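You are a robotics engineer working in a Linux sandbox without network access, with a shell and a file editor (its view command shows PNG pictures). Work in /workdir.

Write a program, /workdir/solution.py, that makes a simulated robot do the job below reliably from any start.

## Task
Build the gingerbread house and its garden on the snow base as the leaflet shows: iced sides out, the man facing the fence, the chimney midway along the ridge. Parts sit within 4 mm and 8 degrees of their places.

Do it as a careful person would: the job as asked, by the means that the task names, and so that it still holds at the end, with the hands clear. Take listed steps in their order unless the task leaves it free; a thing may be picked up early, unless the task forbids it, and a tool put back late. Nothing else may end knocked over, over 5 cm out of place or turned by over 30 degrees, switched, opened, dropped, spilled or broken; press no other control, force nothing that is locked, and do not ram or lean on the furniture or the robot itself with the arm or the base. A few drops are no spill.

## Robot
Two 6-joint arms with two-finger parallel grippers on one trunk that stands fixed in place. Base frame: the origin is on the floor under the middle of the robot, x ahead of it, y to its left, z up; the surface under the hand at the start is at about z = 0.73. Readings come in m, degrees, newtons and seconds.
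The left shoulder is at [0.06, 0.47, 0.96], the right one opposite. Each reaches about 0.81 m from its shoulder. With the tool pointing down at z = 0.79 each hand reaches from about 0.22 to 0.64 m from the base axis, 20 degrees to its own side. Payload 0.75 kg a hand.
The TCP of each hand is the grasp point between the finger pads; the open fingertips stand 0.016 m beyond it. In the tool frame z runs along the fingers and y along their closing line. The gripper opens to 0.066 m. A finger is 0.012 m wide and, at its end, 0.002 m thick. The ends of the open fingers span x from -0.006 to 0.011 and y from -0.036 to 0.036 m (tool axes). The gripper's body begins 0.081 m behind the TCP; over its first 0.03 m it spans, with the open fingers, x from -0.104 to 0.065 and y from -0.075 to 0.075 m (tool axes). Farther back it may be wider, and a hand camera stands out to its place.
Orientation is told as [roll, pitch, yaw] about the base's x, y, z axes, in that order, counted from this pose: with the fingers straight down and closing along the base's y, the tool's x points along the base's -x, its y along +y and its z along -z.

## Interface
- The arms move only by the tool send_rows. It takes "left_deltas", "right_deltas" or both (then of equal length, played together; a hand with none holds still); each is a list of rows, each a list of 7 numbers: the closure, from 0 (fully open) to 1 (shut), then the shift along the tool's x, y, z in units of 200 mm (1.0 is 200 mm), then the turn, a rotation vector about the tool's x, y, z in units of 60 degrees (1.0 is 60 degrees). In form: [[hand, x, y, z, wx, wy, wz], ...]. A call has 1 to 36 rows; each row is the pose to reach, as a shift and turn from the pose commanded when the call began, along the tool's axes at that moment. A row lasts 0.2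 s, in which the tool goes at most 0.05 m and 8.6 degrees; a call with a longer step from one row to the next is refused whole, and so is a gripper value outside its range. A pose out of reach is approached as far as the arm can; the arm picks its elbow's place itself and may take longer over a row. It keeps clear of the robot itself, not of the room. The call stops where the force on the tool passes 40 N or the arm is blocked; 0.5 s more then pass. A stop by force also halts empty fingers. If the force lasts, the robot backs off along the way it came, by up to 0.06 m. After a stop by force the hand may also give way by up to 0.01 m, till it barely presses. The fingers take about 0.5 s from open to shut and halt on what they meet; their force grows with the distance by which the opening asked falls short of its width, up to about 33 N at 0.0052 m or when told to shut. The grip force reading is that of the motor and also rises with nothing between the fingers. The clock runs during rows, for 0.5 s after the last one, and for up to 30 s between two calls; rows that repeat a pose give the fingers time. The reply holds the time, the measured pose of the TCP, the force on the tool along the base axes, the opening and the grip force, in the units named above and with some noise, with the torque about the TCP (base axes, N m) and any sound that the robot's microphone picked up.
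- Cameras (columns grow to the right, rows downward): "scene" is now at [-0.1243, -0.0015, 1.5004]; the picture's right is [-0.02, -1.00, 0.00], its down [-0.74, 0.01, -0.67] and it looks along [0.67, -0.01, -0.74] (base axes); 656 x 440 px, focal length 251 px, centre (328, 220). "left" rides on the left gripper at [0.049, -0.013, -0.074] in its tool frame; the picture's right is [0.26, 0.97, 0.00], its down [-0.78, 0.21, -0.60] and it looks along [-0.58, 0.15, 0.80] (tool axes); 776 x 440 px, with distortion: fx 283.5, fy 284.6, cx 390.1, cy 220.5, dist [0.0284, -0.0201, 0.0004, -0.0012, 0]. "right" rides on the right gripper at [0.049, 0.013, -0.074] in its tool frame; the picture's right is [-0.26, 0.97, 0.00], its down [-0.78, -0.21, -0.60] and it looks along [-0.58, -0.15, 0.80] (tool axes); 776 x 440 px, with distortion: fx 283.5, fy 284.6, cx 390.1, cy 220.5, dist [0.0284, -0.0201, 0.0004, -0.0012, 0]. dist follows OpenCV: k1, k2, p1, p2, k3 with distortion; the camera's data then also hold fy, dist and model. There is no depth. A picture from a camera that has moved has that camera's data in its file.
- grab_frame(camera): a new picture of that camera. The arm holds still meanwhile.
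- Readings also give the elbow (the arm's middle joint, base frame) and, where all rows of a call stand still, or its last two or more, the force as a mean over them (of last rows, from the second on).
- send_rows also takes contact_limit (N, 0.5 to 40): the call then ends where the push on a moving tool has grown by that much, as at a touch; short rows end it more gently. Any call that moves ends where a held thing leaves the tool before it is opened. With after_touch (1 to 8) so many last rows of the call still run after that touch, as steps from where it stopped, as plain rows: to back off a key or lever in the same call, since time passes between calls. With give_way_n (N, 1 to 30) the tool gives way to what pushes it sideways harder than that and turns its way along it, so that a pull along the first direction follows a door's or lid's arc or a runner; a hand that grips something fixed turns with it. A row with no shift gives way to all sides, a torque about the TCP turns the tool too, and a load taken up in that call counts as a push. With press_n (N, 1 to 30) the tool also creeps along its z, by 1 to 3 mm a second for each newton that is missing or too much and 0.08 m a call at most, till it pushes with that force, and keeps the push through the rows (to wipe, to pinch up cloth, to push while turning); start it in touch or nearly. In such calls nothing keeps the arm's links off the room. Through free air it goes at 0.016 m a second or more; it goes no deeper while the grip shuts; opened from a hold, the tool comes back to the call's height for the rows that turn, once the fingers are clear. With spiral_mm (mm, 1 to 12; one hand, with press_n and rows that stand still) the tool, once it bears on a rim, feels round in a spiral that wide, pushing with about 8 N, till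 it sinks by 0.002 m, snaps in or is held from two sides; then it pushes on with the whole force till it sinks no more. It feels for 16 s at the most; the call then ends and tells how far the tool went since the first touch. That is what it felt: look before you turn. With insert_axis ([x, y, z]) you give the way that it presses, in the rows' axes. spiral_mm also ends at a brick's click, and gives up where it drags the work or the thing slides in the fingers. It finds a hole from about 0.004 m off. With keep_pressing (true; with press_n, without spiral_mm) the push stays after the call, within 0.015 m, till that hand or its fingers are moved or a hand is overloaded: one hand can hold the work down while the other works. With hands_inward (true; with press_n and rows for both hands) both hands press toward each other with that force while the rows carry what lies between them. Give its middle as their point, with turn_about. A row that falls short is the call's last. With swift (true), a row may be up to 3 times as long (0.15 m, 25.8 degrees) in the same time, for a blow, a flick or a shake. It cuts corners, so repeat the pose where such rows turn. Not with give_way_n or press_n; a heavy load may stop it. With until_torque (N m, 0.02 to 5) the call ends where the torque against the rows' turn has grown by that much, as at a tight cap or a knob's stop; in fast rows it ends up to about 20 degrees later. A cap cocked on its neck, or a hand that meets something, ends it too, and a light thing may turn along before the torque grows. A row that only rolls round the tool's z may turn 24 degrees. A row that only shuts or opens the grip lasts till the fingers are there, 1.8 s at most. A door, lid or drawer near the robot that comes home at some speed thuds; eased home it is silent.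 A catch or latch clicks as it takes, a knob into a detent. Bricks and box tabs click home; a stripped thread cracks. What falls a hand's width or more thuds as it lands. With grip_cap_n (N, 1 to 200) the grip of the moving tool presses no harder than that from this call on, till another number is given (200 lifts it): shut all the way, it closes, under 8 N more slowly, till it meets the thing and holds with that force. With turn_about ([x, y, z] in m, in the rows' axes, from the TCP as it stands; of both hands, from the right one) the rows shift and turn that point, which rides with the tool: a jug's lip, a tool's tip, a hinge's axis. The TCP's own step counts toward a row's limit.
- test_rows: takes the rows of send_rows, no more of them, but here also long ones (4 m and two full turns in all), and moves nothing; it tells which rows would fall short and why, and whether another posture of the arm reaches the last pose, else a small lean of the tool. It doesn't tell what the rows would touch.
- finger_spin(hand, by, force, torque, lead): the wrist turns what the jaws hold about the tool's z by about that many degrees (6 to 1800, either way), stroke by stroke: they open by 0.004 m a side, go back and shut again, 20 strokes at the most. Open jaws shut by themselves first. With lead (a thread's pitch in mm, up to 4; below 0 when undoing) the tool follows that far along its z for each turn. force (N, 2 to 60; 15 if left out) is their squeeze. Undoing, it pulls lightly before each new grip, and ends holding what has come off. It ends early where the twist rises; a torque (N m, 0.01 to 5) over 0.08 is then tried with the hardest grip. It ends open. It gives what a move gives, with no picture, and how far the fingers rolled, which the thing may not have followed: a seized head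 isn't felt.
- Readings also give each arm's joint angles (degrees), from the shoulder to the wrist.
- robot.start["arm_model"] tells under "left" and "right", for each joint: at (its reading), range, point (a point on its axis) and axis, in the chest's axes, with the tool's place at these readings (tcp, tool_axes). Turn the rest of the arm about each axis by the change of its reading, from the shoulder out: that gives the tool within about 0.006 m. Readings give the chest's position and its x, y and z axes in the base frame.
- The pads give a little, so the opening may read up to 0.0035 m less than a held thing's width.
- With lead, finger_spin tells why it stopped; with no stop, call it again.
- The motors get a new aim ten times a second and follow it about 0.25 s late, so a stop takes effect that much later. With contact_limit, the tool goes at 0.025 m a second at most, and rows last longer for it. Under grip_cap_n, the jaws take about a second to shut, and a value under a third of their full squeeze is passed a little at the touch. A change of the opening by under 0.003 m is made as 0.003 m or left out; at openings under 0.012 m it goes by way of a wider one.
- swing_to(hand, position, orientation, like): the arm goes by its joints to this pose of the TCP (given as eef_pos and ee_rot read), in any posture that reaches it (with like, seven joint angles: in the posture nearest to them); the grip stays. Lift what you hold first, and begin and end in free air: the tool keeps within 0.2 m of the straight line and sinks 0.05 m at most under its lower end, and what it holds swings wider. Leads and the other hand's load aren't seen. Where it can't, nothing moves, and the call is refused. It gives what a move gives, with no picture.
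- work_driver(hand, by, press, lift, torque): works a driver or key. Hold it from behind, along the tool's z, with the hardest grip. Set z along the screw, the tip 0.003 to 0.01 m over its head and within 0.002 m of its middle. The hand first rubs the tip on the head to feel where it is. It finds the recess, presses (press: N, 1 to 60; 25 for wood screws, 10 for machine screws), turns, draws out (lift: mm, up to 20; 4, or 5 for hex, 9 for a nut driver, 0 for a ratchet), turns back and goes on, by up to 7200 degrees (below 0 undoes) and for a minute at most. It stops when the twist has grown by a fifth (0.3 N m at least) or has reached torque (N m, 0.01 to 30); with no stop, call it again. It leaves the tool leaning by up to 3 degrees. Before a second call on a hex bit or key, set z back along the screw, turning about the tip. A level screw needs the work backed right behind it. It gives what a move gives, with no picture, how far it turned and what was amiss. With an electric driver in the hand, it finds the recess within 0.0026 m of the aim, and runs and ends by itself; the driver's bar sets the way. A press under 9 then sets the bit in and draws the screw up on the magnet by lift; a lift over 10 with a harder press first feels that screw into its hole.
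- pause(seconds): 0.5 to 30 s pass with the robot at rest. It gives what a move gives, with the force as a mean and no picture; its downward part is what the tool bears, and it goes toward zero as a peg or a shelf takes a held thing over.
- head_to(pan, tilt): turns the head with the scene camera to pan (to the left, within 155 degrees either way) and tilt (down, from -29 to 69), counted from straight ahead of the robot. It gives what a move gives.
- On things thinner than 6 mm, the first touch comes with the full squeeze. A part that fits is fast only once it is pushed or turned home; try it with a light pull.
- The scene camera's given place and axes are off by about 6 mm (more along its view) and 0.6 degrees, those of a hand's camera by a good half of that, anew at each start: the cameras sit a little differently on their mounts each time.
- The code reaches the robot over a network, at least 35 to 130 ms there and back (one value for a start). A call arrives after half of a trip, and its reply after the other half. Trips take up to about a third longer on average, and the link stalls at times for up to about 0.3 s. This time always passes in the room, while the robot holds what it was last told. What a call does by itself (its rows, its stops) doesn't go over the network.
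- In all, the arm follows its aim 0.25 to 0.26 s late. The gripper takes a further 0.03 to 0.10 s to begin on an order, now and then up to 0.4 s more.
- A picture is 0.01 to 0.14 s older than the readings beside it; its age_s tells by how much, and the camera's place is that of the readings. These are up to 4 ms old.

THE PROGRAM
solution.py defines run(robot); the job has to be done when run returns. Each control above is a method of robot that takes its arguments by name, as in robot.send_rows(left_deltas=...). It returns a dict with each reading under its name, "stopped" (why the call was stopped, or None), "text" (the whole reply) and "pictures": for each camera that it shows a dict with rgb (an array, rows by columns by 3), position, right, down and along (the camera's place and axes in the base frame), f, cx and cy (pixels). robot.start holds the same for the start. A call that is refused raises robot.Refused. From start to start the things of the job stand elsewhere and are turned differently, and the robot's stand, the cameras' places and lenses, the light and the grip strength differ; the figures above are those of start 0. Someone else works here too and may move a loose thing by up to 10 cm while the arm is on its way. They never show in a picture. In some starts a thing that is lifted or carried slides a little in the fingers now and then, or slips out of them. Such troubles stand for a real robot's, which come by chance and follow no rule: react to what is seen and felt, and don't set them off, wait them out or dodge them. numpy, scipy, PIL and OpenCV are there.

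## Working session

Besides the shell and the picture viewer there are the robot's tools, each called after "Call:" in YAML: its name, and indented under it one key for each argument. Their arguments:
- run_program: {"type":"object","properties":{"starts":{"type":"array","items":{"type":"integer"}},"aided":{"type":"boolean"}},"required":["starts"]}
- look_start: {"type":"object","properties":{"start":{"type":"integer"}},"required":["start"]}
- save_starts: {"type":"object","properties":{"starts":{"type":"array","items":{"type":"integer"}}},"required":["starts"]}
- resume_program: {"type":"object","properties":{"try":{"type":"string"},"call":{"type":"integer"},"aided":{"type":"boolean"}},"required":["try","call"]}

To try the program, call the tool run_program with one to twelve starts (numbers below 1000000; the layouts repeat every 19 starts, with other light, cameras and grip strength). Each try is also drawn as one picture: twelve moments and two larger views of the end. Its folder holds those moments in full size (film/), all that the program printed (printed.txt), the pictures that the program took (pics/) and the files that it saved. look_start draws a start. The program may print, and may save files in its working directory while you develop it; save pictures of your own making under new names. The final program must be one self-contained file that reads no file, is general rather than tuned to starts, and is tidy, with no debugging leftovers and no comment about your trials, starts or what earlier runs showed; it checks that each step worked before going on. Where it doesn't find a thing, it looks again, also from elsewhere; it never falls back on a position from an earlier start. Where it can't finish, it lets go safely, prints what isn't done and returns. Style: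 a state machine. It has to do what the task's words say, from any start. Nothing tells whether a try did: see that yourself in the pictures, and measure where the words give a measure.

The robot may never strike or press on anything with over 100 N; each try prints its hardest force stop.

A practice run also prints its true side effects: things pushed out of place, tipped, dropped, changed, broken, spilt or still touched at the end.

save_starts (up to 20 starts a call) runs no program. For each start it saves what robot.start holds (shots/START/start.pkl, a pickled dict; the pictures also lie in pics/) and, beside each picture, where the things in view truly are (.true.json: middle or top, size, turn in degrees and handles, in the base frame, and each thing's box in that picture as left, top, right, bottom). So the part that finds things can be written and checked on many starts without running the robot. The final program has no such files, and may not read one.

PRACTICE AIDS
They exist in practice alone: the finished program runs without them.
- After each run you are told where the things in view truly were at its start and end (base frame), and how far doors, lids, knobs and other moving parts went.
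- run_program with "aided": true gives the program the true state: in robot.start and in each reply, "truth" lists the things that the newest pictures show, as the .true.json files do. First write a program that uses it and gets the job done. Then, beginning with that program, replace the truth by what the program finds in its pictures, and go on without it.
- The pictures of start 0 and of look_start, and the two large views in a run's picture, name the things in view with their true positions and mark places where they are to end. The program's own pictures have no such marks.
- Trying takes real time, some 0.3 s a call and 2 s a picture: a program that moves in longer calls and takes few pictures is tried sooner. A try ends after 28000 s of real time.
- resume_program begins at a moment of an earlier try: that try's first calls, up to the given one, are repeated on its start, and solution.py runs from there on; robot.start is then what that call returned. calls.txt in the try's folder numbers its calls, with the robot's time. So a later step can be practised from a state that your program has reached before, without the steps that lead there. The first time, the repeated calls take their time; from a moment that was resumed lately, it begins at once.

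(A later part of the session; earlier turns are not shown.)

```bash
cd /workdir && cat src/h_builder.py src/z_dev.py
```

```text
# ---------------------------------------------------------------- the state machine

PARKED = {name: shift(250, side * 520, 1050) @ pose(FINGERS_DOWN) for name, side in zip(HANDS, (1, -1))}
RESTING = (lying(0.3, 0.1), lying(6, 3), lying(30, 10))
STANDING = (spread(0.2, 0.3), spread(3, 5))
SLIDING = [spread((s, 0.1, s), (s, 2 * s, s / 2)) for s in (0.25, 2.5)] + [spread((7, 0.1, 7), (3, 15, 1.5))]
GRIP_FORCE = {"wall": 20, "front gable": 20, "back gable": 20, "roof": 20, "lollipop": 12}
LIGHT_GRIP_FORCE = 15


def shake(count, degrees):
    """A small circling of the wrist over some rows, which dies away at the end."""
    phase = np.arange(count) * 2 * np.pi / 4.5
    size = np.radians(degrees) * np.clip((count - 1 - np.arange(count)) / 2, 0, 1)
    return np.outer(size * np.cos(phase), np.eye(6)[3]) + np.outer(size * np.sin(phase), np.eye(6)[4])


class Builder:
    """Each state is a method that does one step, checks it and returns the next state."""

    def __init__(self, robot):
        self.world, self.spots = World(), leaflet()
        self.rig = Rig(robot, self.world)
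        self.spot = self.hand = self.part = self.grasp = self.variant = None
        self.slides = self.mishaps = self.jams = 0

    def run(self, state):
        while state:
            try:
                state = state()
            except Blocked as trouble:
                print("blocked:", trouble)
                state = self.back_off
            except Dropped:
                state = self.dropped

    # ---- helpers

    def travel(self, hand, goal, opening=None):
        path = route(self.rig, hand, goal, opening)
        self.rig.play({hand: paced(hand.name, path, 22.0 if hand.held else 35.0)})

    def park(self, hand):
        if gap(hand.tool.world(), PARKED[hand.name])[0] > 60:
            self.travel(hand, PARKED[hand.name])

    def study(self, hand, *things):
        """Takes a picture with a hand's camera; tells whether it shows the last of the things."""
        view, world = self.rig.look(hand), self.world
        if not hand.held and hand.opening > 60 and hand.calibrations < 3:
            hand.calibrations += world.calibrate(view, hand)
        for thing in things:
            if thing is self.hand_load():
                slacks = [about(inverse(thing.local) @ shift(*TIP), slack) for slack in SLIDING]
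            else:
                slacks = STANDING if thing in world.parts else RESTING
            match = world.observe(view, hand.camera, thing, slacks, quality=0.4, support=5.0)
        return match.accepted

    def hand_load(self):
        return self.hand and self.hand.held

    def overlook(self, hand, thing, height=130.0, swivel=0.0, point=(0, 0, 0)):
        point = carry(thing.world(), point)
        point -= 45 * unit((point - SHOULDER[hand.name]) * (1, 1, 0))
        self.rig.set_opening(hand, FULL_OPENING)
        self.travel(hand, above(hand, point, height, swivel), FULL_OPENING)
        return self.study(hand, thing)

    def grip_tool(self, back=0.0):
        """The tool's pose for gripping the part, or so far back from it."""
        tool = taking(self.hand, self.part, self.grasp)[0] @ shift(z=-back)
        return leaned(self.hand, tool, tool[:3, 3], elbow=28.0)[0]

    def grip_depth(self):
        """How far the fingers reach over the part."""
        return TIP[2] - carry(inverse(self.grasp.tool), self.part.hull.corners)[:, 2].min()

    def seat(self, back=0.0):
        """The part's pose so far back from where it is to be let go."""
        place = self.world.base.world() @ shift(*self.spot.drift()) @ self.variant
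        return place @ shift(*-self.spot.way * back) @ self.spot.let_go

    def seat_tool(self, back):
        tool = self.seat(back) @ inverse(self.part.local)
        return leaned(self.hand, tool, carry(self.seat(back), self.spot.lead), elbow=24.0)[0]

    def short_of_seat(self):
        """How far the held part's lead is from its seat: along its way in, and across it."""
        miss = carry(inverse(self.seat()) @ self.part.world(), self.spot.lead) - self.spot.lead
        return -miss @ self.spot.way, np.linalg.norm(np.cross(miss, self.spot.way))

    def study_seat(self):
        """Looks at the part and its place with both hands' cameras; tells whether one sees the part."""
        things = [self.world.base, *[mate.part for mate in self.spot.mates], self.part]
        return any([self.study(hand, *things) for hand in (self.world.other(self.hand), self.hand)])

    # ---- states

    def survey(self):
        """Finds the mat, the racks and the base, and calibrates both arms on them."""
        world, rig = self.world, self.rig
        rig.play({hand: paced(name, [hand.joints.read, hand.solve(PARKED[name])], 40.0)
                  for name, hand in world.hands.items()})
        view, world.base.located = rig.look_around(), False
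        for thing in (world.mat, *world.racks.values()):
            world.observe(view, world.scene, thing, quality=0.3)
        guesses = [world.mat.world() @ shift(z=BASE_THICKNESS) @ turn(Z, yaw) for yaw in range(0, 360, 20)]
        if not world.hunt(view, world.scene, world.base, guesses, lying(45, 7)):
            return self.finish
        for hand, rack in zip(world.hands.values(), world.racks.values()):
            self.overlook(hand, rack, 200.0)
            self.overlook(hand, world.base, 150.0, 35.0)
            self.overlook(hand, world.base, 110.0, -35.0)
            self.park(hand)
        return self.choose

    def choose(self):
        """Takes up the leaflet's next step, with the part and the grasp that suit it best."""
        world = self.world
        self.spot = next((spot for spot in self.spots if not spot.done and spot.tries < 3
                          and all(mate.done for mate in spot.mates)), None)
        if self.spot is None:
            return self.finish
        self.hand = world.hands[self.spot.hand]
        distance, angle = gap(world.base.world(), stage(world, self.spot.hand))
        if (distance > 25 or angle > 10) and self.slides < 8:
            return self.slide_base
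        used = [spot.part for spot in self.spots if spot.done]
        parts = [part for part in world.parts if part.name == self.spot.kind and part not in used and part.located]
        parts = [part for part in parts if part.parent is world.base] or parts
        plans = [(*plan_transfer(world, part, self.spot, self.spots), part) for part in parts]
        cost, self.grasp, self.variant, self.part = min(plans, key=lambda plan: plan[0], default=(np.inf, None, None, None))
        self.spot.part = self.part
        self.spot.tries += 1
        return self.choose if cost == np.inf else self.post

    def slide_base(self):
        """Turns and shifts the base toward where the hand that builds next can reach all places."""
        world, rig = self.world, self.rig
        self.slides += 1
        path, pins = plan_slide(world, stage(world, self.spot.hand), self.spots)
        for pin in pins:
            self.park(pin.hand)
        for pin in pins:
            rig.set_opening(pin.hand, 0.0)
            for height in (45, 16):
                self.travel(pin.hand, shift(z=height) @ pin.tool(world.base.world()))
                self.study(pin.hand, world.base)
            over = shift(z=10) @ pin.tool(world.base.world())
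            rig.settle(pin.hand, over, TIP, (2, 1, 3))
            rig.glide(pin.hand, shift(z=-13) @ over, pace=4.0, free=False)
        path = [world.base.world() @ inverse(path[0]) @ base for base in path]
        rig.play({pin.hand: [pin.hand.solve(shift(z=-2.5) @ pin.tool(base)) for base in path] for pin in pins}, False)
        world.base.settle(world.mat, inverse(world.mat.world()) @ path[-1], lying(8, 4))
        rig.play({pin.hand: paced(pin.hand.name, rig.line(pin.hand, shift(z=35) @ pin.hand.tool.world()), 8.0)
                  for pin in pins})
        for pin in pins:
            self.study(pin.hand, world.base)
        for pin in pins:
            self.park(pin.hand)
        return self.choose

    def post(self):
        """Sends the working hand to the part, and the other one to where it can watch the place."""
        hand, watcher, spot = self.hand, self.world.other(self.hand), self.spot
        self.rig.set_opening(hand, self.grasp.width + 16)
        self.travel(hand, self.grip_tool(self.grip_depth() + 45), self.grasp.width + 16)
        tools = [self.seat(back) @ self.grasp.tool for back in (spot.depth + 6, 0, spot.hover + 40)]
        tools.append(tools[1] @ shift(z=-self.grip_depth() - 20))
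        vantage = plan_watch(self.world, hand, self.part, self.seat(spot.depth + 6), tools)
        self.rig.set_opening(watcher, FULL_OPENING)
        if gap(vantage, watcher.tool.world())[0] > 1:
            self.travel(watcher, vantage, FULL_OPENING)
        self.study(watcher, self.world.base, *[mate.part for mate in spot.mates])
        return self.approach

    def approach(self):
        """Looks at the part from above and from just over it."""
        hand, part = self.hand, self.part
        seen = self.study(hand, part.parent, part)
        self.travel(hand, self.grip_tool(self.grip_depth() + 8), self.grasp.width + 16)
        if self.study(hand, part.parent, part):
            return self.grip
        part.located = False
        return self.choose

    def grip(self):
        """Closes on the part, lifts it clear and sees how it sits between the fingers."""
        hand, part, rig = self.hand, self.part, self.rig
        tool = self.grip_tool()
        rig.glide(hand, tool @ shift(z=-6), pace=8.0)
        rig.glide(hand, tool, pace=4.0)
        rig.settle(hand, tool, TIP, (1.5, 1.2, 1.5), 2)
        rig.grip(hand, 0.0, grip_cap_n=GRIP_FORCE.get(part.name, LIGHT_GRIP_FORCE))
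        if not max(2.5, self.grasp.width - 7) < hand.opening < self.grasp.width + 5:
            rig.grip(hand, self.grasp.width + 16)
            rig.glide(hand, self.grip_tool(self.grip_depth() + 20), pace=8.0)
            return self.choose
        planned = self.grasp.tool @ shift(*TIP)
        actual = to_twist(inverse(planned) @ inverse(part.world()) @ hand.tool.world() @ shift(*TIP))
        actual *= (1, 0, 1, 1, 1, 1) if part.name == "lollipop" else (1, 0, 1, 0, 1, 0)
        held = planned @ from_twist(actual)
        out = -part.world()[:3, :3] @ self.spot.way if part.parent is self.world.base else Z
        part.settle(hand.tool, shift(*TIP) @ inverse(held), spread((1.2, 0.3, 1.2), (2, 2, 1)), held)
        hand.held = part
        rig.glide(hand, shift(*out * (38 if part.name == "lollipop" else 22)) @ hand.tool.world(), pace=6.0)
        self.study(hand, part)
        self.jams = 0
        return self.bring

    def bring(self):
        """Carries the part to over its place."""
        hand, spot, world = self.hand, self.spot, self.world
        held = Grasp(inverse(self.part.local), self.grasp.width, 0.0)
        obstacles = Obstacles(scenery(world, [self.part] + partners(spot, self.spots)))
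        if placing(hand, world.base.world(), spot, held, obstacles, only=self.variant)[0] == np.inf:
            self.variant = placing(hand, world.base.world(), spot, held, obstacles)[1]
        if self.variant is None:
            raise Blocked("cannot place")
        self.travel(hand, self.seat_tool(spot.hover))
        self.study_seat()
        return self.align

    def align(self):
        """Lines the part up by eye, just short of where it engages."""
        hand, spot, rig = self.hand, self.spot, self.rig
        if spot.hover > spot.depth + 25 and not self.jams:
            rig.glide(hand, self.seat_tool(spot.hover - 5), pace=5.0)
        rig.glide(hand, self.seat_tool(spot.depth + 6), pace=5.0)
        self.study_seat()
        for back in (3, 2.5, 2):
            rig.glide(hand, self.seat_tool(spot.depth + back), pace=3.0)
            if self.short_of_seat()[1] < 0.8:
                break
        return self.insert

    def insert(self):
        """Eases the part home in short pushes with a slight shake, and sees whether it is home."""
        hand, spot, rig = self.hand, self.spot, self.rig
        stalls, left = 0, self.short_of_seat()[0]
        while left > 0.7 and stalls < 2:
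            entering = left > spot.depth - 4 or stalls
            path = paced(hand.name, rig.line(hand, self.seat_tool(max(left - 8, -1.5))), 1.0 if entering else 2.5)
            path += path[-1:] * 6 * stalls
            rig.play({hand: path}, False, shake(len(path), (0.3 + 0.15 * (self.jams + stalls)) * bool(entering)))
            before, left = left, self.short_of_seat()[0]
            stalls = stalls + 1 if left > before - 3 else 0
        self.world.belief.loosen(self.world.base, lying(0.7, 0.3))
        self.study_seat()
        self.jams += 1
        left = self.short_of_seat()[0]
        if left < 2.5 or self.jams > 4:
            return self.release
        return self.insert if left < spot.depth - 4 and self.jams % 2 else self.align

    def release(self):
        """Opens the fingers a little and draws them off the part."""
        hand, part, rig = self.hand, self.part, self.rig
        obstacles = Obstacles(scenery(self.world, [part]))
        opening = next((self.grasp.width + more for more in (14, 11)
                        if obstacles.clearance(gripper(hand.tool.world(), self.grasp.width + more)) > 2),
                       self.grasp.width + 7)
        hand.held = None
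        part.settle(self.world.base, shift(*self.spot.drift()) @ self.variant, spread(1.2, 2.5), shift(*self.spot.lead))
        rig.grip(hand, opening)
        tool = hand.tool.world() @ shift(z=-self.grip_depth() - 15)
        rig.glide(hand, leaned(hand, tool, tool[:3, 3], elbow=26.0)[0], pace=6.0)
        return self.inspect

    def inspect(self):
        """Checks that the part sits as the leaflet shows."""
        self.part.located = self.study_seat()
        distance, angle = self.spot.error(self.part.local)
        self.spot.done = self.part.located and distance < 3.5 and angle < 6.5
        return self.choose

    def dropped(self):
        part, self.hand.held = self.hand.held, None
        part.located = False
        self.rig.grip(self.hand, FULL_OPENING)
        self.study(self.hand, self.world.base)
        self.rig.look_around()
        return self.choose

    def back_off(self):
        self.mishaps += 1
        if self.mishaps > 3 or self.hand_load():
            return None
        for hand in self.world.hands.values():
            tool = shift(z=40) @ hand.tool.world()
            self.rig.glide(hand, leaned(hand, tool, tool[:3, 3], elbow=26.0)[0])
            self.park(hand)
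        return self.choose

    def finish(self):
        for hand in self.world.hands.values():
            self.park(hand)
        for spot in self.spots:
            if not spot.done:
                print("not done:", spot.name)


def run(robot):
    builder = Builder(robot)
    builder.run(builder.survey)


# ================================================================ development recorder
import pickle, time, traceback, sys, builtins
np.set_printoptions(precision=1, suppress=True, linewidth=200)
LOG = dict(calls=[], obs=[], states=[], frames=[])
TRUTH = {}
NOTES = []
_T0 = time.time()
_out = None


def print(*a, **k):
    global _out
    if _out is None: _out = open('trace.txt', 'w')
    builtins.print(*a, file=_out, flush=True)
    if a and str(a[0]).startswith(('blocked', 'not done')): NOTES.append('%s %s' % (TAP.n, ' '.join(map(str, a))[:60]))


class Tap:
    def __init__(s, robot):
        s.robot, s.start, s.Refused, s.n, s.t = robot, robot.start, robot.Refused, 0, 0
        LOG['start'] = s.strip(robot.start)

    def strip(s, r):
        r = dict(r)
        if r.get('pictures'): r['pictures'] = {c: {k: v for k, v in p.items() if k != 'rgb'} for c, p in r['pictures'].items()}
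        return r

    def __getattr__(s, name):
        if name.startswith('__'): raise AttributeError(name)
        def f(**kw):
            r = getattr(s.robot, name)(**kw); s.n += 1; s.t = r.get('t', s.t)
            LOG['calls'].append((name, kw, s.strip(r)))
            if r.get('truth'): TRUTH['now'] = r['truth']
            if r.get('stopped'): print('   STOP', s.n, r['stopped']); NOTES.append('%d STOP %s' % (s.n, r['stopped'][15:70]))
            for l in r.get('text', '').split('\n'):
                if 'heard' in l: print('   TEXT', s.n, l); NOTES.append('%d %s' % (s.n, l[:30]))
            return r
        return f


def _brief(M): return np.r_[M[:3, 3], np.degrees(to_twist(M)[3:])]


def _true_error(spot, truth):
    """True offset of the part nearest to a spot, in the base's frame: x y z, yaw, tilt."""
    b = [t for t in truth if t['name'] == 'snow base']
    if not b: return None
    B = shift(*np.array(b[0]['centre']) * 1000 + (0, 0, 8)) @ turn(Z, b[0]['yaw'])
    key = {'wall': 'side wall', 'man': 'gingerbread man'}.get(spot.kind, spot.kind)
    pts = np.vstack([p.cloud(5.0) for p in SHAPES[spot.kind]]); want = carry(spot.local, (pts.min(0) + pts.max(0)) / 2)
    c = [(np.linalg.norm(d), d, t) for t in truth if key in t['name'] for d in [carry(inverse(B), np.array(t['centre']) * 1000) - want]]
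    if not c: return None
    n, d, t = min(c, key=lambda e: e[0])
    return np.r_[d, wrap(2 * (t['yaw'] - b[0]['yaw'] - heading(spot.local))) / 2 * (spot.kind != 'lollipop'), t['tilt']]


def _wrap_observe():
    old = World.observe
    def observe(self, view, camera, thing, *a, **k):
        before = inverse(camera.world()) @ thing.world()
        m = old(self, view, camera, thing, *a, **k)
        d = _brief(inverse(before @ shift(*thing.middle)) @ m.place @ shift(*thing.middle))
        who = next((n[0] for n, h in self.hands.items() if h.camera is camera), 's')
        print('      #%d%s %s %s q%.2f s%.0f/%.0f z%.1f' % (TAP.n, who, thing.name, 'ok' if m.accepted else 'NO', m.quality, m.support, m.expected_support, m.surprise), d)
        px = m.outline.project(m.place)[0] if len(m.outline.points) else np.zeros((0, 2))
        LOG['obs'].append(dict(n=TAP.n, name=thing.name, px=px.astype(np.float32), fit=getattr(m, 'fitting', None), place=m.place, before=before, ok=m.accepted, q=m.quality, prior=m.prior,
                               cam=camera.world(), held=thing.parent in [h.tool for h in self.hands.values()], parent=getattr(thing.parent, 'name', None),
                               others=[(t.name, inverse(camera.world()) @ t.world()) for t in self.things if t is not thing and t.located],
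                               hands=[(inverse(camera.world()) @ h.tool.world(), h.opening) for h in self.hands.values()]))
        return m
    World.observe = observe


def _snapshot(b):
    return pickle.dumps((b.world, b.spots, {k: v for k, v in b.__dict__.items() if k not in ('rig', 'world', 'spots')}, {k: v for k, v in b.rig.__dict__.items() if k != 'robot'}))


def _wrap_state(name):
    old = getattr(Builder, name)
    def state(self, *a):
        print('%s [%s] call %d t=%.0f real=%.0f cpu=%.0f' % (name.upper(), self.spot and self.spot.name, TAP.n, TAP.t, time.time() - _T0, time.process_time()))
        LOG['states'].append((name, self.spot and self.spot.name, TAP.n))
        r = old(self, *a)
        if name == 'choose' and self.grasp is not None: print('    grasp', _brief(self.grasp.tool), round(self.grasp.cost, 1))
        if name in ('grip', 'bring', 'align', 'insert') and self.hand.held: print('    held', _brief(inverse(self.grasp.tool @ shift(*TIP)) @ inverse(self.part.local) @ shift(*TIP)), round(self.hand.opening, 1))
        if name == 'inspect' and self.part.parent is self.world.base:
            mine = carry(self.part.local, self.part.middle) - carry(self.spot.nearest(self.part.local), self.part.middle)
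            print('    RESULT', self.spot.name, self.spot.done, 'jams', self.jams, np.array(self.spot.error(self.part.local)), mine, 'true', _true_error(self.spot, TRUTH.get('now', [])))
            if not self.spot.done or self.jams > 1: NOTES.append('%d %s jams%d%s' % (TAP.n, self.spot.name, self.jams, '' if self.spot.done else ' BAD'))
        if name in ('survey', 'slide_base'): print('    base', _brief(self.world.base.world()), [np.degrees(h.joints.offset) for h in self.world.hands.values()], [(t['centre'], t['yaw']) for t in TRUTH.get('now', []) if 'base' in t['name']][:1])
        return r
    state.__name__ = name
    setattr(Builder, name, state)


def _wrap_short():
    old = Builder.short_of_seat
    def short(self):
        r = old(self); seat = self.seat() @ shift(*self.spot.lead)
        print('      seat #%d' % TAP.n, _brief(inverse(seat) @ self.part.world() @ shift(*self.spot.lead)), LOG['calls'][-1][2].get(self.hand.name + '_contact_force', ''))
        return r
    Builder.short_of_seat = short


def run(robot):
    global TAP
    TAP = Tap(robot); _wrap_observe(); _wrap_short()
    src = Builder.__dict__
    names = list(src)
    for name in names[names.index('survey'):]:
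        if callable(src[name]) and not name.startswith('_'): _wrap_state(name)
    b = Builder(TAP)
    try:
        b.run(globals().get('dev_setup', lambda b: None)(b) or b.survey)
    except Exception:
        print(traceback.format_exc()); NOTES.append(traceback.format_exc()[-300:])
    finally:
        try:
            TAP.grab_frame(camera='scene')
            errs = {s.name: _true_error(s, TRUTH.get('now', [])) for s in b.spots}
            for k, e in errs.items(): print('FINAL', k, e)
            bad = [k for k, e in errs.items() if e is not None and (np.linalg.norm(e[:3]) > 4 or abs(e[3]) > 8 or abs(e[4] - 45 * ('roof' in k)) > 8)]
        except Exception: bad = ['?']
        pickle.dump(LOG, open('log.pkl', 'wb'))
        builtins.print('NOTES', '; '.join(NOTES)[:900]); builtins.print('OFF', bad, 'calls', TAP.n, 't', TAP.t, 'real %.0f cpu %.0f' % (time.time() - _T0, time.process_time()))
```

```bash
cd /workdir && cat dev.py show.py tr.py exp/dry.py sub.py; ls runs exp
```

```text
import glob,pickle,time,os
_d=os.path.dirname(os.path.abspath(__file__))
for _f in sorted(glob.glob(_d+'/src/[a-y]_*.py')): exec(compile(open(_f).read(),_f,'exec'))
np.set_printoptions(precision=2,suppress=True,linewidth=200)
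def save(n,im): cv2.imwrite('/workdir/tmp/'+n,np.ascontiguousarray(im[:,:,::-1]))
def canvas(view,k=2): return cv2.resize(view.rgb.astype(np.uint8),None,fx=k,fy=k,interpolation=cv2.INTER_CUBIC)
def draw(im,m,k=2):
    px=m.outline.project(m.place)[0]; fit=getattr(m,'fitting',np.zeros(len(px),bool))
    if len(fit)!=len(px): fit=np.zeros(len(px),bool)
    for p,f in zip(px,fit): cv2.circle(im,tuple(int(v) for v in np.rint(((p+.5)*k-.5)*8)),8,(0,255,0) if f else (255,0,255),-1,cv2.LINE_AA,3)
def tile(ims,nc,flip=False):
    ims=[np.ascontiguousarray(i[::-1,::-1]) if flip else i for i in ims]
    while len(ims)%nc: ims.append(ims[0]*0)
    return np.vstack([np.hstack(ims[r:r+nc]) for r in range(0,len(ims),nc)])
def info(m): return 'q%.2f s%.0f/%.0f z%.1f'%(m.quality,m.support,m.expected_support,getattr(m,'surprise',-1))
def brief(M): return np.r_[M[:3,3],np.degrees(to_twist(M)[3:])]
def rectify(v,CO,ext,res,z=0):
    U,V=np.meshgrid(np.arange(ext[0],ext[1],res),np.arange(ext[3],ext[2],-res)); pc=carry(CO,np.stack([U,V,U*0+z],-1))
    uv=v.pixels(pc).astype(np.float32); uv[(pc[...,2]<10)|(np.abs(pc[...,:2]).max(-1)>1.7*pc[...,2])]=-10
    return cv2.remap(v.rgb.astype(np.uint8),uv[...,0],uv[...,1],cv2.INTER_CUBIC)
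def grid(im,ext,res,step=10):
    im=np.ascontiguousarray(im); o=im.copy()
    for u in np.arange(np.ceil(ext[0]/step)*step,ext[1],step):
        x=int(round((u-ext[0])/res)); cv2.line(o,(x,0),(x,9999),(0,255,255),1)
        for a in (im,o): cv2.putText(a,'%d'%u,(x+2,12),0,0.4,(255,255,0),1)
    for w in np.arange(np.ceil(ext[2]/step)*step,ext[3],step):
        y=int(round((ext[3]-w)/res)); cv2.line(o,(0,y),(9999,y),(0,255,255),1)
        for a in (im,o): cv2.putText(a,'%d'%w,(2,y-2),0,0.4,(255,255,0),1)
    return cv2.addWeighted(im,0.7,o,0.3,0)
import json
class Run:
    def __init__(s,name):
        s.name=name; s.L=pickle.load(open(f'/workdir/runs/{name}/log.pkl','rb')); s.calls=s.L['calls']; s.obs=s.L['obs']
        fs=sorted([f for f in glob.glob(f'/workdir/runs/{name}/pics/*.png') if '/000_' not in f],key=lambda f:int(f.split('/')[-1].split('_')[0]))
        s.files=dict(zip([i+1 for i,c in enumerate(s.calls) if c[0]=='grab_frame'],fs))
    def camera(s,n): return s.calls[n-1][1]['camera']
    def picture(s,n): return dict(s.calls[n-1][2]['pictures'][s.camera(n)],rgb=cv2.imread(s.files[n])[:,:,::-1])
    def view(s,n): return View(s.picture(n))
    def state(s,n): return [x for x in s.L['states'] if x[2]<n][-1][:2]
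PIECES=dict(SHAPES,base=base_shape(),mat=[Slab(rectangle(0,0,*MAT_SIZE),-8,0,MAT,step=8)],**{k:v[1] for k,v in RACKS.items()})
def others_of(o): return [(p,PIECES[n]) for n,p in o['others']]+[x for t,op in o['hands'] for x in gripper(t,op)]
import sys,pickle,cv2,numpy as np,glob
# show.py run n1,n2,... [scale] [cols] [crop x0,y0,x1,y1 | auto] [raw]
run=sys.argv[1]; L=pickle.load(open(f'runs/{run}/log.pkl','rb'))
ids=[int(t) for t in sys.argv[2].split(',')]; k=float(sys.argv[3]) if len(sys.argv)>3 else 1; nc=int(sys.argv[4]) if len(sys.argv)>4 else 2
crop=[int(t) for t in sys.argv[5].split(',')] if len(sys.argv)>5 and sys.argv[5]!='-' else None
ims=[]; files=dict(zip([i+1 for i,c in enumerate(L['calls']) if c[0]=='grab_frame'],sorted([f for f in glob.glob(f'runs/{run}/pics/*.png') if '/000_' not in f],key=lambda f:int(f.split('/')[-1].split('_')[0]))))
for n in ids:
    f=files[n]; im=cv2.imread(f); scene='scene' in f
    im=(255*(im/255.)**0.8).astype(np.uint8)
    im=cv2.resize(im,None,fx=k,fy=k,interpolation=cv2.INTER_CUBIC if k>=1 else cv2.INTER_AREA)
    if 'raw' not in sys.argv:
      for o in L['obs']:
        if o['n']==n:
            fit=o['fit'] if o['fit'] is not None and len(o['fit'])==len(o['px']) else np.zeros(len(o['px']),bool)
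            for p,g in zip(o['px'],fit): cv2.circle(im,tuple(int(v) for v in np.rint(((p+.5)*k-.5)*8)),int(4+2*k),((0,255,0) if o['ok'] else (255,255,0)) if g else (255,0,255),-1,cv2.LINE_AA,3)
    if not scene: im=np.ascontiguousarray(im[::-1,::-1])
    im=cv2.copyMakeBorder(im,0,0,0,int(776*k+.5)-im.shape[1],cv2.BORDER_CONSTANT)
    if crop: im=np.ascontiguousarray(im[int(crop[1]*k):int(crop[3]*k),int(crop[0]*k):int(crop[2]*k)])
    cv2.putText(im,str(n),(5,18),0,0.55,(0,255,255),1); ims.append(im)
while len(ims)%nc: ims.append(ims[0]*0)
cv2.imwrite('tmp/m.png',np.vstack([np.hstack(ims[r:r+nc]) for r in range(0,len(ims),nc)]))
import sys,re
# tr.py run first last [nobase]
run,a,b=sys.argv[1],int(sys.argv[2]),int(sys.argv[3]); n=0
for l in open(f'runs/{run}/trace.txt'):
    m=re.search(r'call (\d+)|#(\d+)',l)
    if m: n=int(m.group(1) or m.group(2))
    if a<=n<=b and not ('nobase' in sys.argv and re.search(r'#\d+\w (base|plate rack|garden rack) ok',l)):
        print(re.sub(r' t=.*','',re.sub(r' +',' ',l.rstrip())).replace('[ ','[').replace('-0. ','0 ').replace('. ',' ')[:170])
"""Dry run on a kinematic fake robot with perfect, stubbed vision.  dry.py dx [extra file]"""
import sys,os,pickle,time; sys.path.insert(0,'/workdir'); os.chdir('/workdir/tmp')
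import solution as S; from solution import *
from builtins import print
S0=pickle.load(open('/workdir/shots/2/start.pkl','rb'))
dx=float(sys.argv[1]); yaw=float(sys.argv[2]) if len(sys.argv)>2 else -117
S.lag=lambda hand,q,way: np.zeros(6)
class Fake:
    Refused=KeyError
    def __init__(s):
        s.q={h:read_joints(S0,h) for h in HANDS}; s.o=dict.fromkeys(HANDS,66.); s.t=0; s.start=dict(s.rep(),pictures=S0['pictures'])
    def rep(s):
        r=dict(stopped=None,text='',t=s.t)
        for h in HANDS:
            M=forward(h,s.q[h]); r[h+'_eef_pos']=M[:3,3]/1000; r[h+'_ee_rot']=Rotation.from_matrix(M[:3,:3]@FINGERS_DOWN).as_euler('xyz',degrees=True)
            r[h+'_joint angles']=np.insert(np.degrees(s.q[h]*JOINT_SIGNS[h]),2,0); r[h+'_opening']=s.o[h]/1000; r[h+'_contact_force']=np.zeros(3)
        return r
    def send_rows(s,**k):
        for h in HANDS:
            if h+'_deltas' in k:
                c=prev=forward(h,s.q[h]); rows=k[h+'_deltas']; s.t+=0.2*len(rows)+.5
                for r in rows:
                    M=c@from_twist(np.array(r[1:])*np.repeat([200,np.radians(60)],3)); d=gap(prev,M); prev=M
                    if d[0]>50 or d[1]>8.6: print('STEP',d)
                    q=backward(h,M)
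                    if joint_margin(q)<-4: print('RANGE',h,None if q is None else np.degrees(q).round())
                s.q[h]=q; want=66*(1-r[0])
                if want>0 or s.o[h]>0 and not (B[0].world.hands[h].held): s.o[h]=want
                if want==0 and 'grip_cap_n' in k: s.o[h]=B[0].grasp.width
        return s.rep()
    def head_to(s,**k): return s.rep()
    def pause(s,**k): return s.rep()
    def grab_frame(s,camera):
        p=dict(S0['pictures'][camera])
        if camera!='scene':
            C=forward(camera,s.q[camera])@camera_mount(camera); p.update(position=C[:3,3]/1000,right=C[:3,0],down=C[:3,1],along=C[:3,2])
        return dict(s.rep(),pictures={camera:p})
B=[]
def observe(self,view,camera,thing,*a,**k):
    place=inverse(camera.world())@thing.world(); m=Match.__new__(Match); m.place=place; m.prior=m.covariance=np.eye(6); m.accepted=True; m.quality=m.merit=1; m.surprise=0
    m.outline=Outline(view,place,thing.pieces,self.surroundings(camera,thing),limit=60); m.support=m.expected_support=m.outline.weight.sum(); return m
def hunt(self,view,camera,thing,*a,**k):
    self.mat.local=shift(484+dx,32,738); thing.local=shift(-35,-35,16)@turn(Z,yaw); thing.located=True; return True
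World.observe=observe; World.hunt=hunt; World.calibrate=lambda *a: True
old=getattr(S,'dev_setup',lambda b: None)
def setup(b): B.append(b); return old(b)
S.dev_setup=setup
S.run(Fake())
def sub(f,a,b):
    f='/workdir/src/'+f; s=open(f).read(); assert s.count(a)==1,(f,a,s.count(a)); open(f,'w').write(s.replace(a,b))
def between(f,a,b,new):
    f='/workdir/src/'+f; s=open(f).read(); i=s.index(a); j=s.index(b,i) if b else len(s); open(f,'w').write(s[:i]+new+s[j:])
exp:
arm.py
basefit.py
dbg1.py
dbg2.py
dry.py
e1.py
e2.py
e3.py
e4.py
e5.py
faces.py
fingfit.py
h1.py
jumps.py
k1.py
k2.py
kin.py
lag.py
lib.py
offs.py
only2.py
p1.py
p2.py
p3.py
probe1.py
probe2.py
probe_fit.py
probe_fit2.py
probe_fit3.py
s1.py
t1.py
t2.py
t3.py
t4.py
v1.py
v2.py
v3.py
v4.py
v5.py
vis.py

runs:
002_start14
003_start14
004_start14
005_start14
006_start14
007_start14
008_start1
008_start2
008_start3
009_start4
010_start4
011_start2
012_start18
012_start2
012_start4
012_start5
012_start7
012_start8
013_start13
013_start18
013_start2
013_start4
013_start7
013_start8
014_start2
015_start2
015_start8
```

```bash
cd /workdir; ls runs/013_start2 | head -20; ls runs/013_start2/film; cat runs/013_start2/printed.txt | head -20; ls shots | tr '\n' ' '; ls shots/2 shots/2/pics
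```

```text
calls.txt
film
film.png
log.pkl
pics
printed.txt
solution.py
trace.txt
00_0s.png
01_23s.png
02_66s.png
03_94s.png
04_119s.png
05_164s.png
06_211s.png
07_301s.png
08_379s.png
09_473s.png
10_659s.png
11_672s.png
NOTES 73 left wall jams2; 234 left roof panel jams5 BAD; 265 STOP 1 (left hand): the force on the tool passed its limit a; 265 blocked: stopped in row 1 (left hand): the force on the tool; 400 STOP 4 (right hand): the force on the tool passed its limit ; 400 blocked: stopped in row 4 (right hand): the force on the too
OFF ['left roof panel', 'chimney', 'left pointed tree half', 'right pointed tree half', 'left lollipop', 'right lollipop', 'man', 'left fence', 'right fence'] calls 401 t 671.5 real 991 cpu 77
0 1 10 11 12 13 14 15 16 17 18 2 3 4 5 6 7 8 9 shots/2:
pics
start.pkl

shots/2/pics:
000_left.json
000_left.png
000_left.true.json
000_right.json
000_right.png
000_right.true.json
000_scene.json
000_scene.png
000_scene.true.json
```

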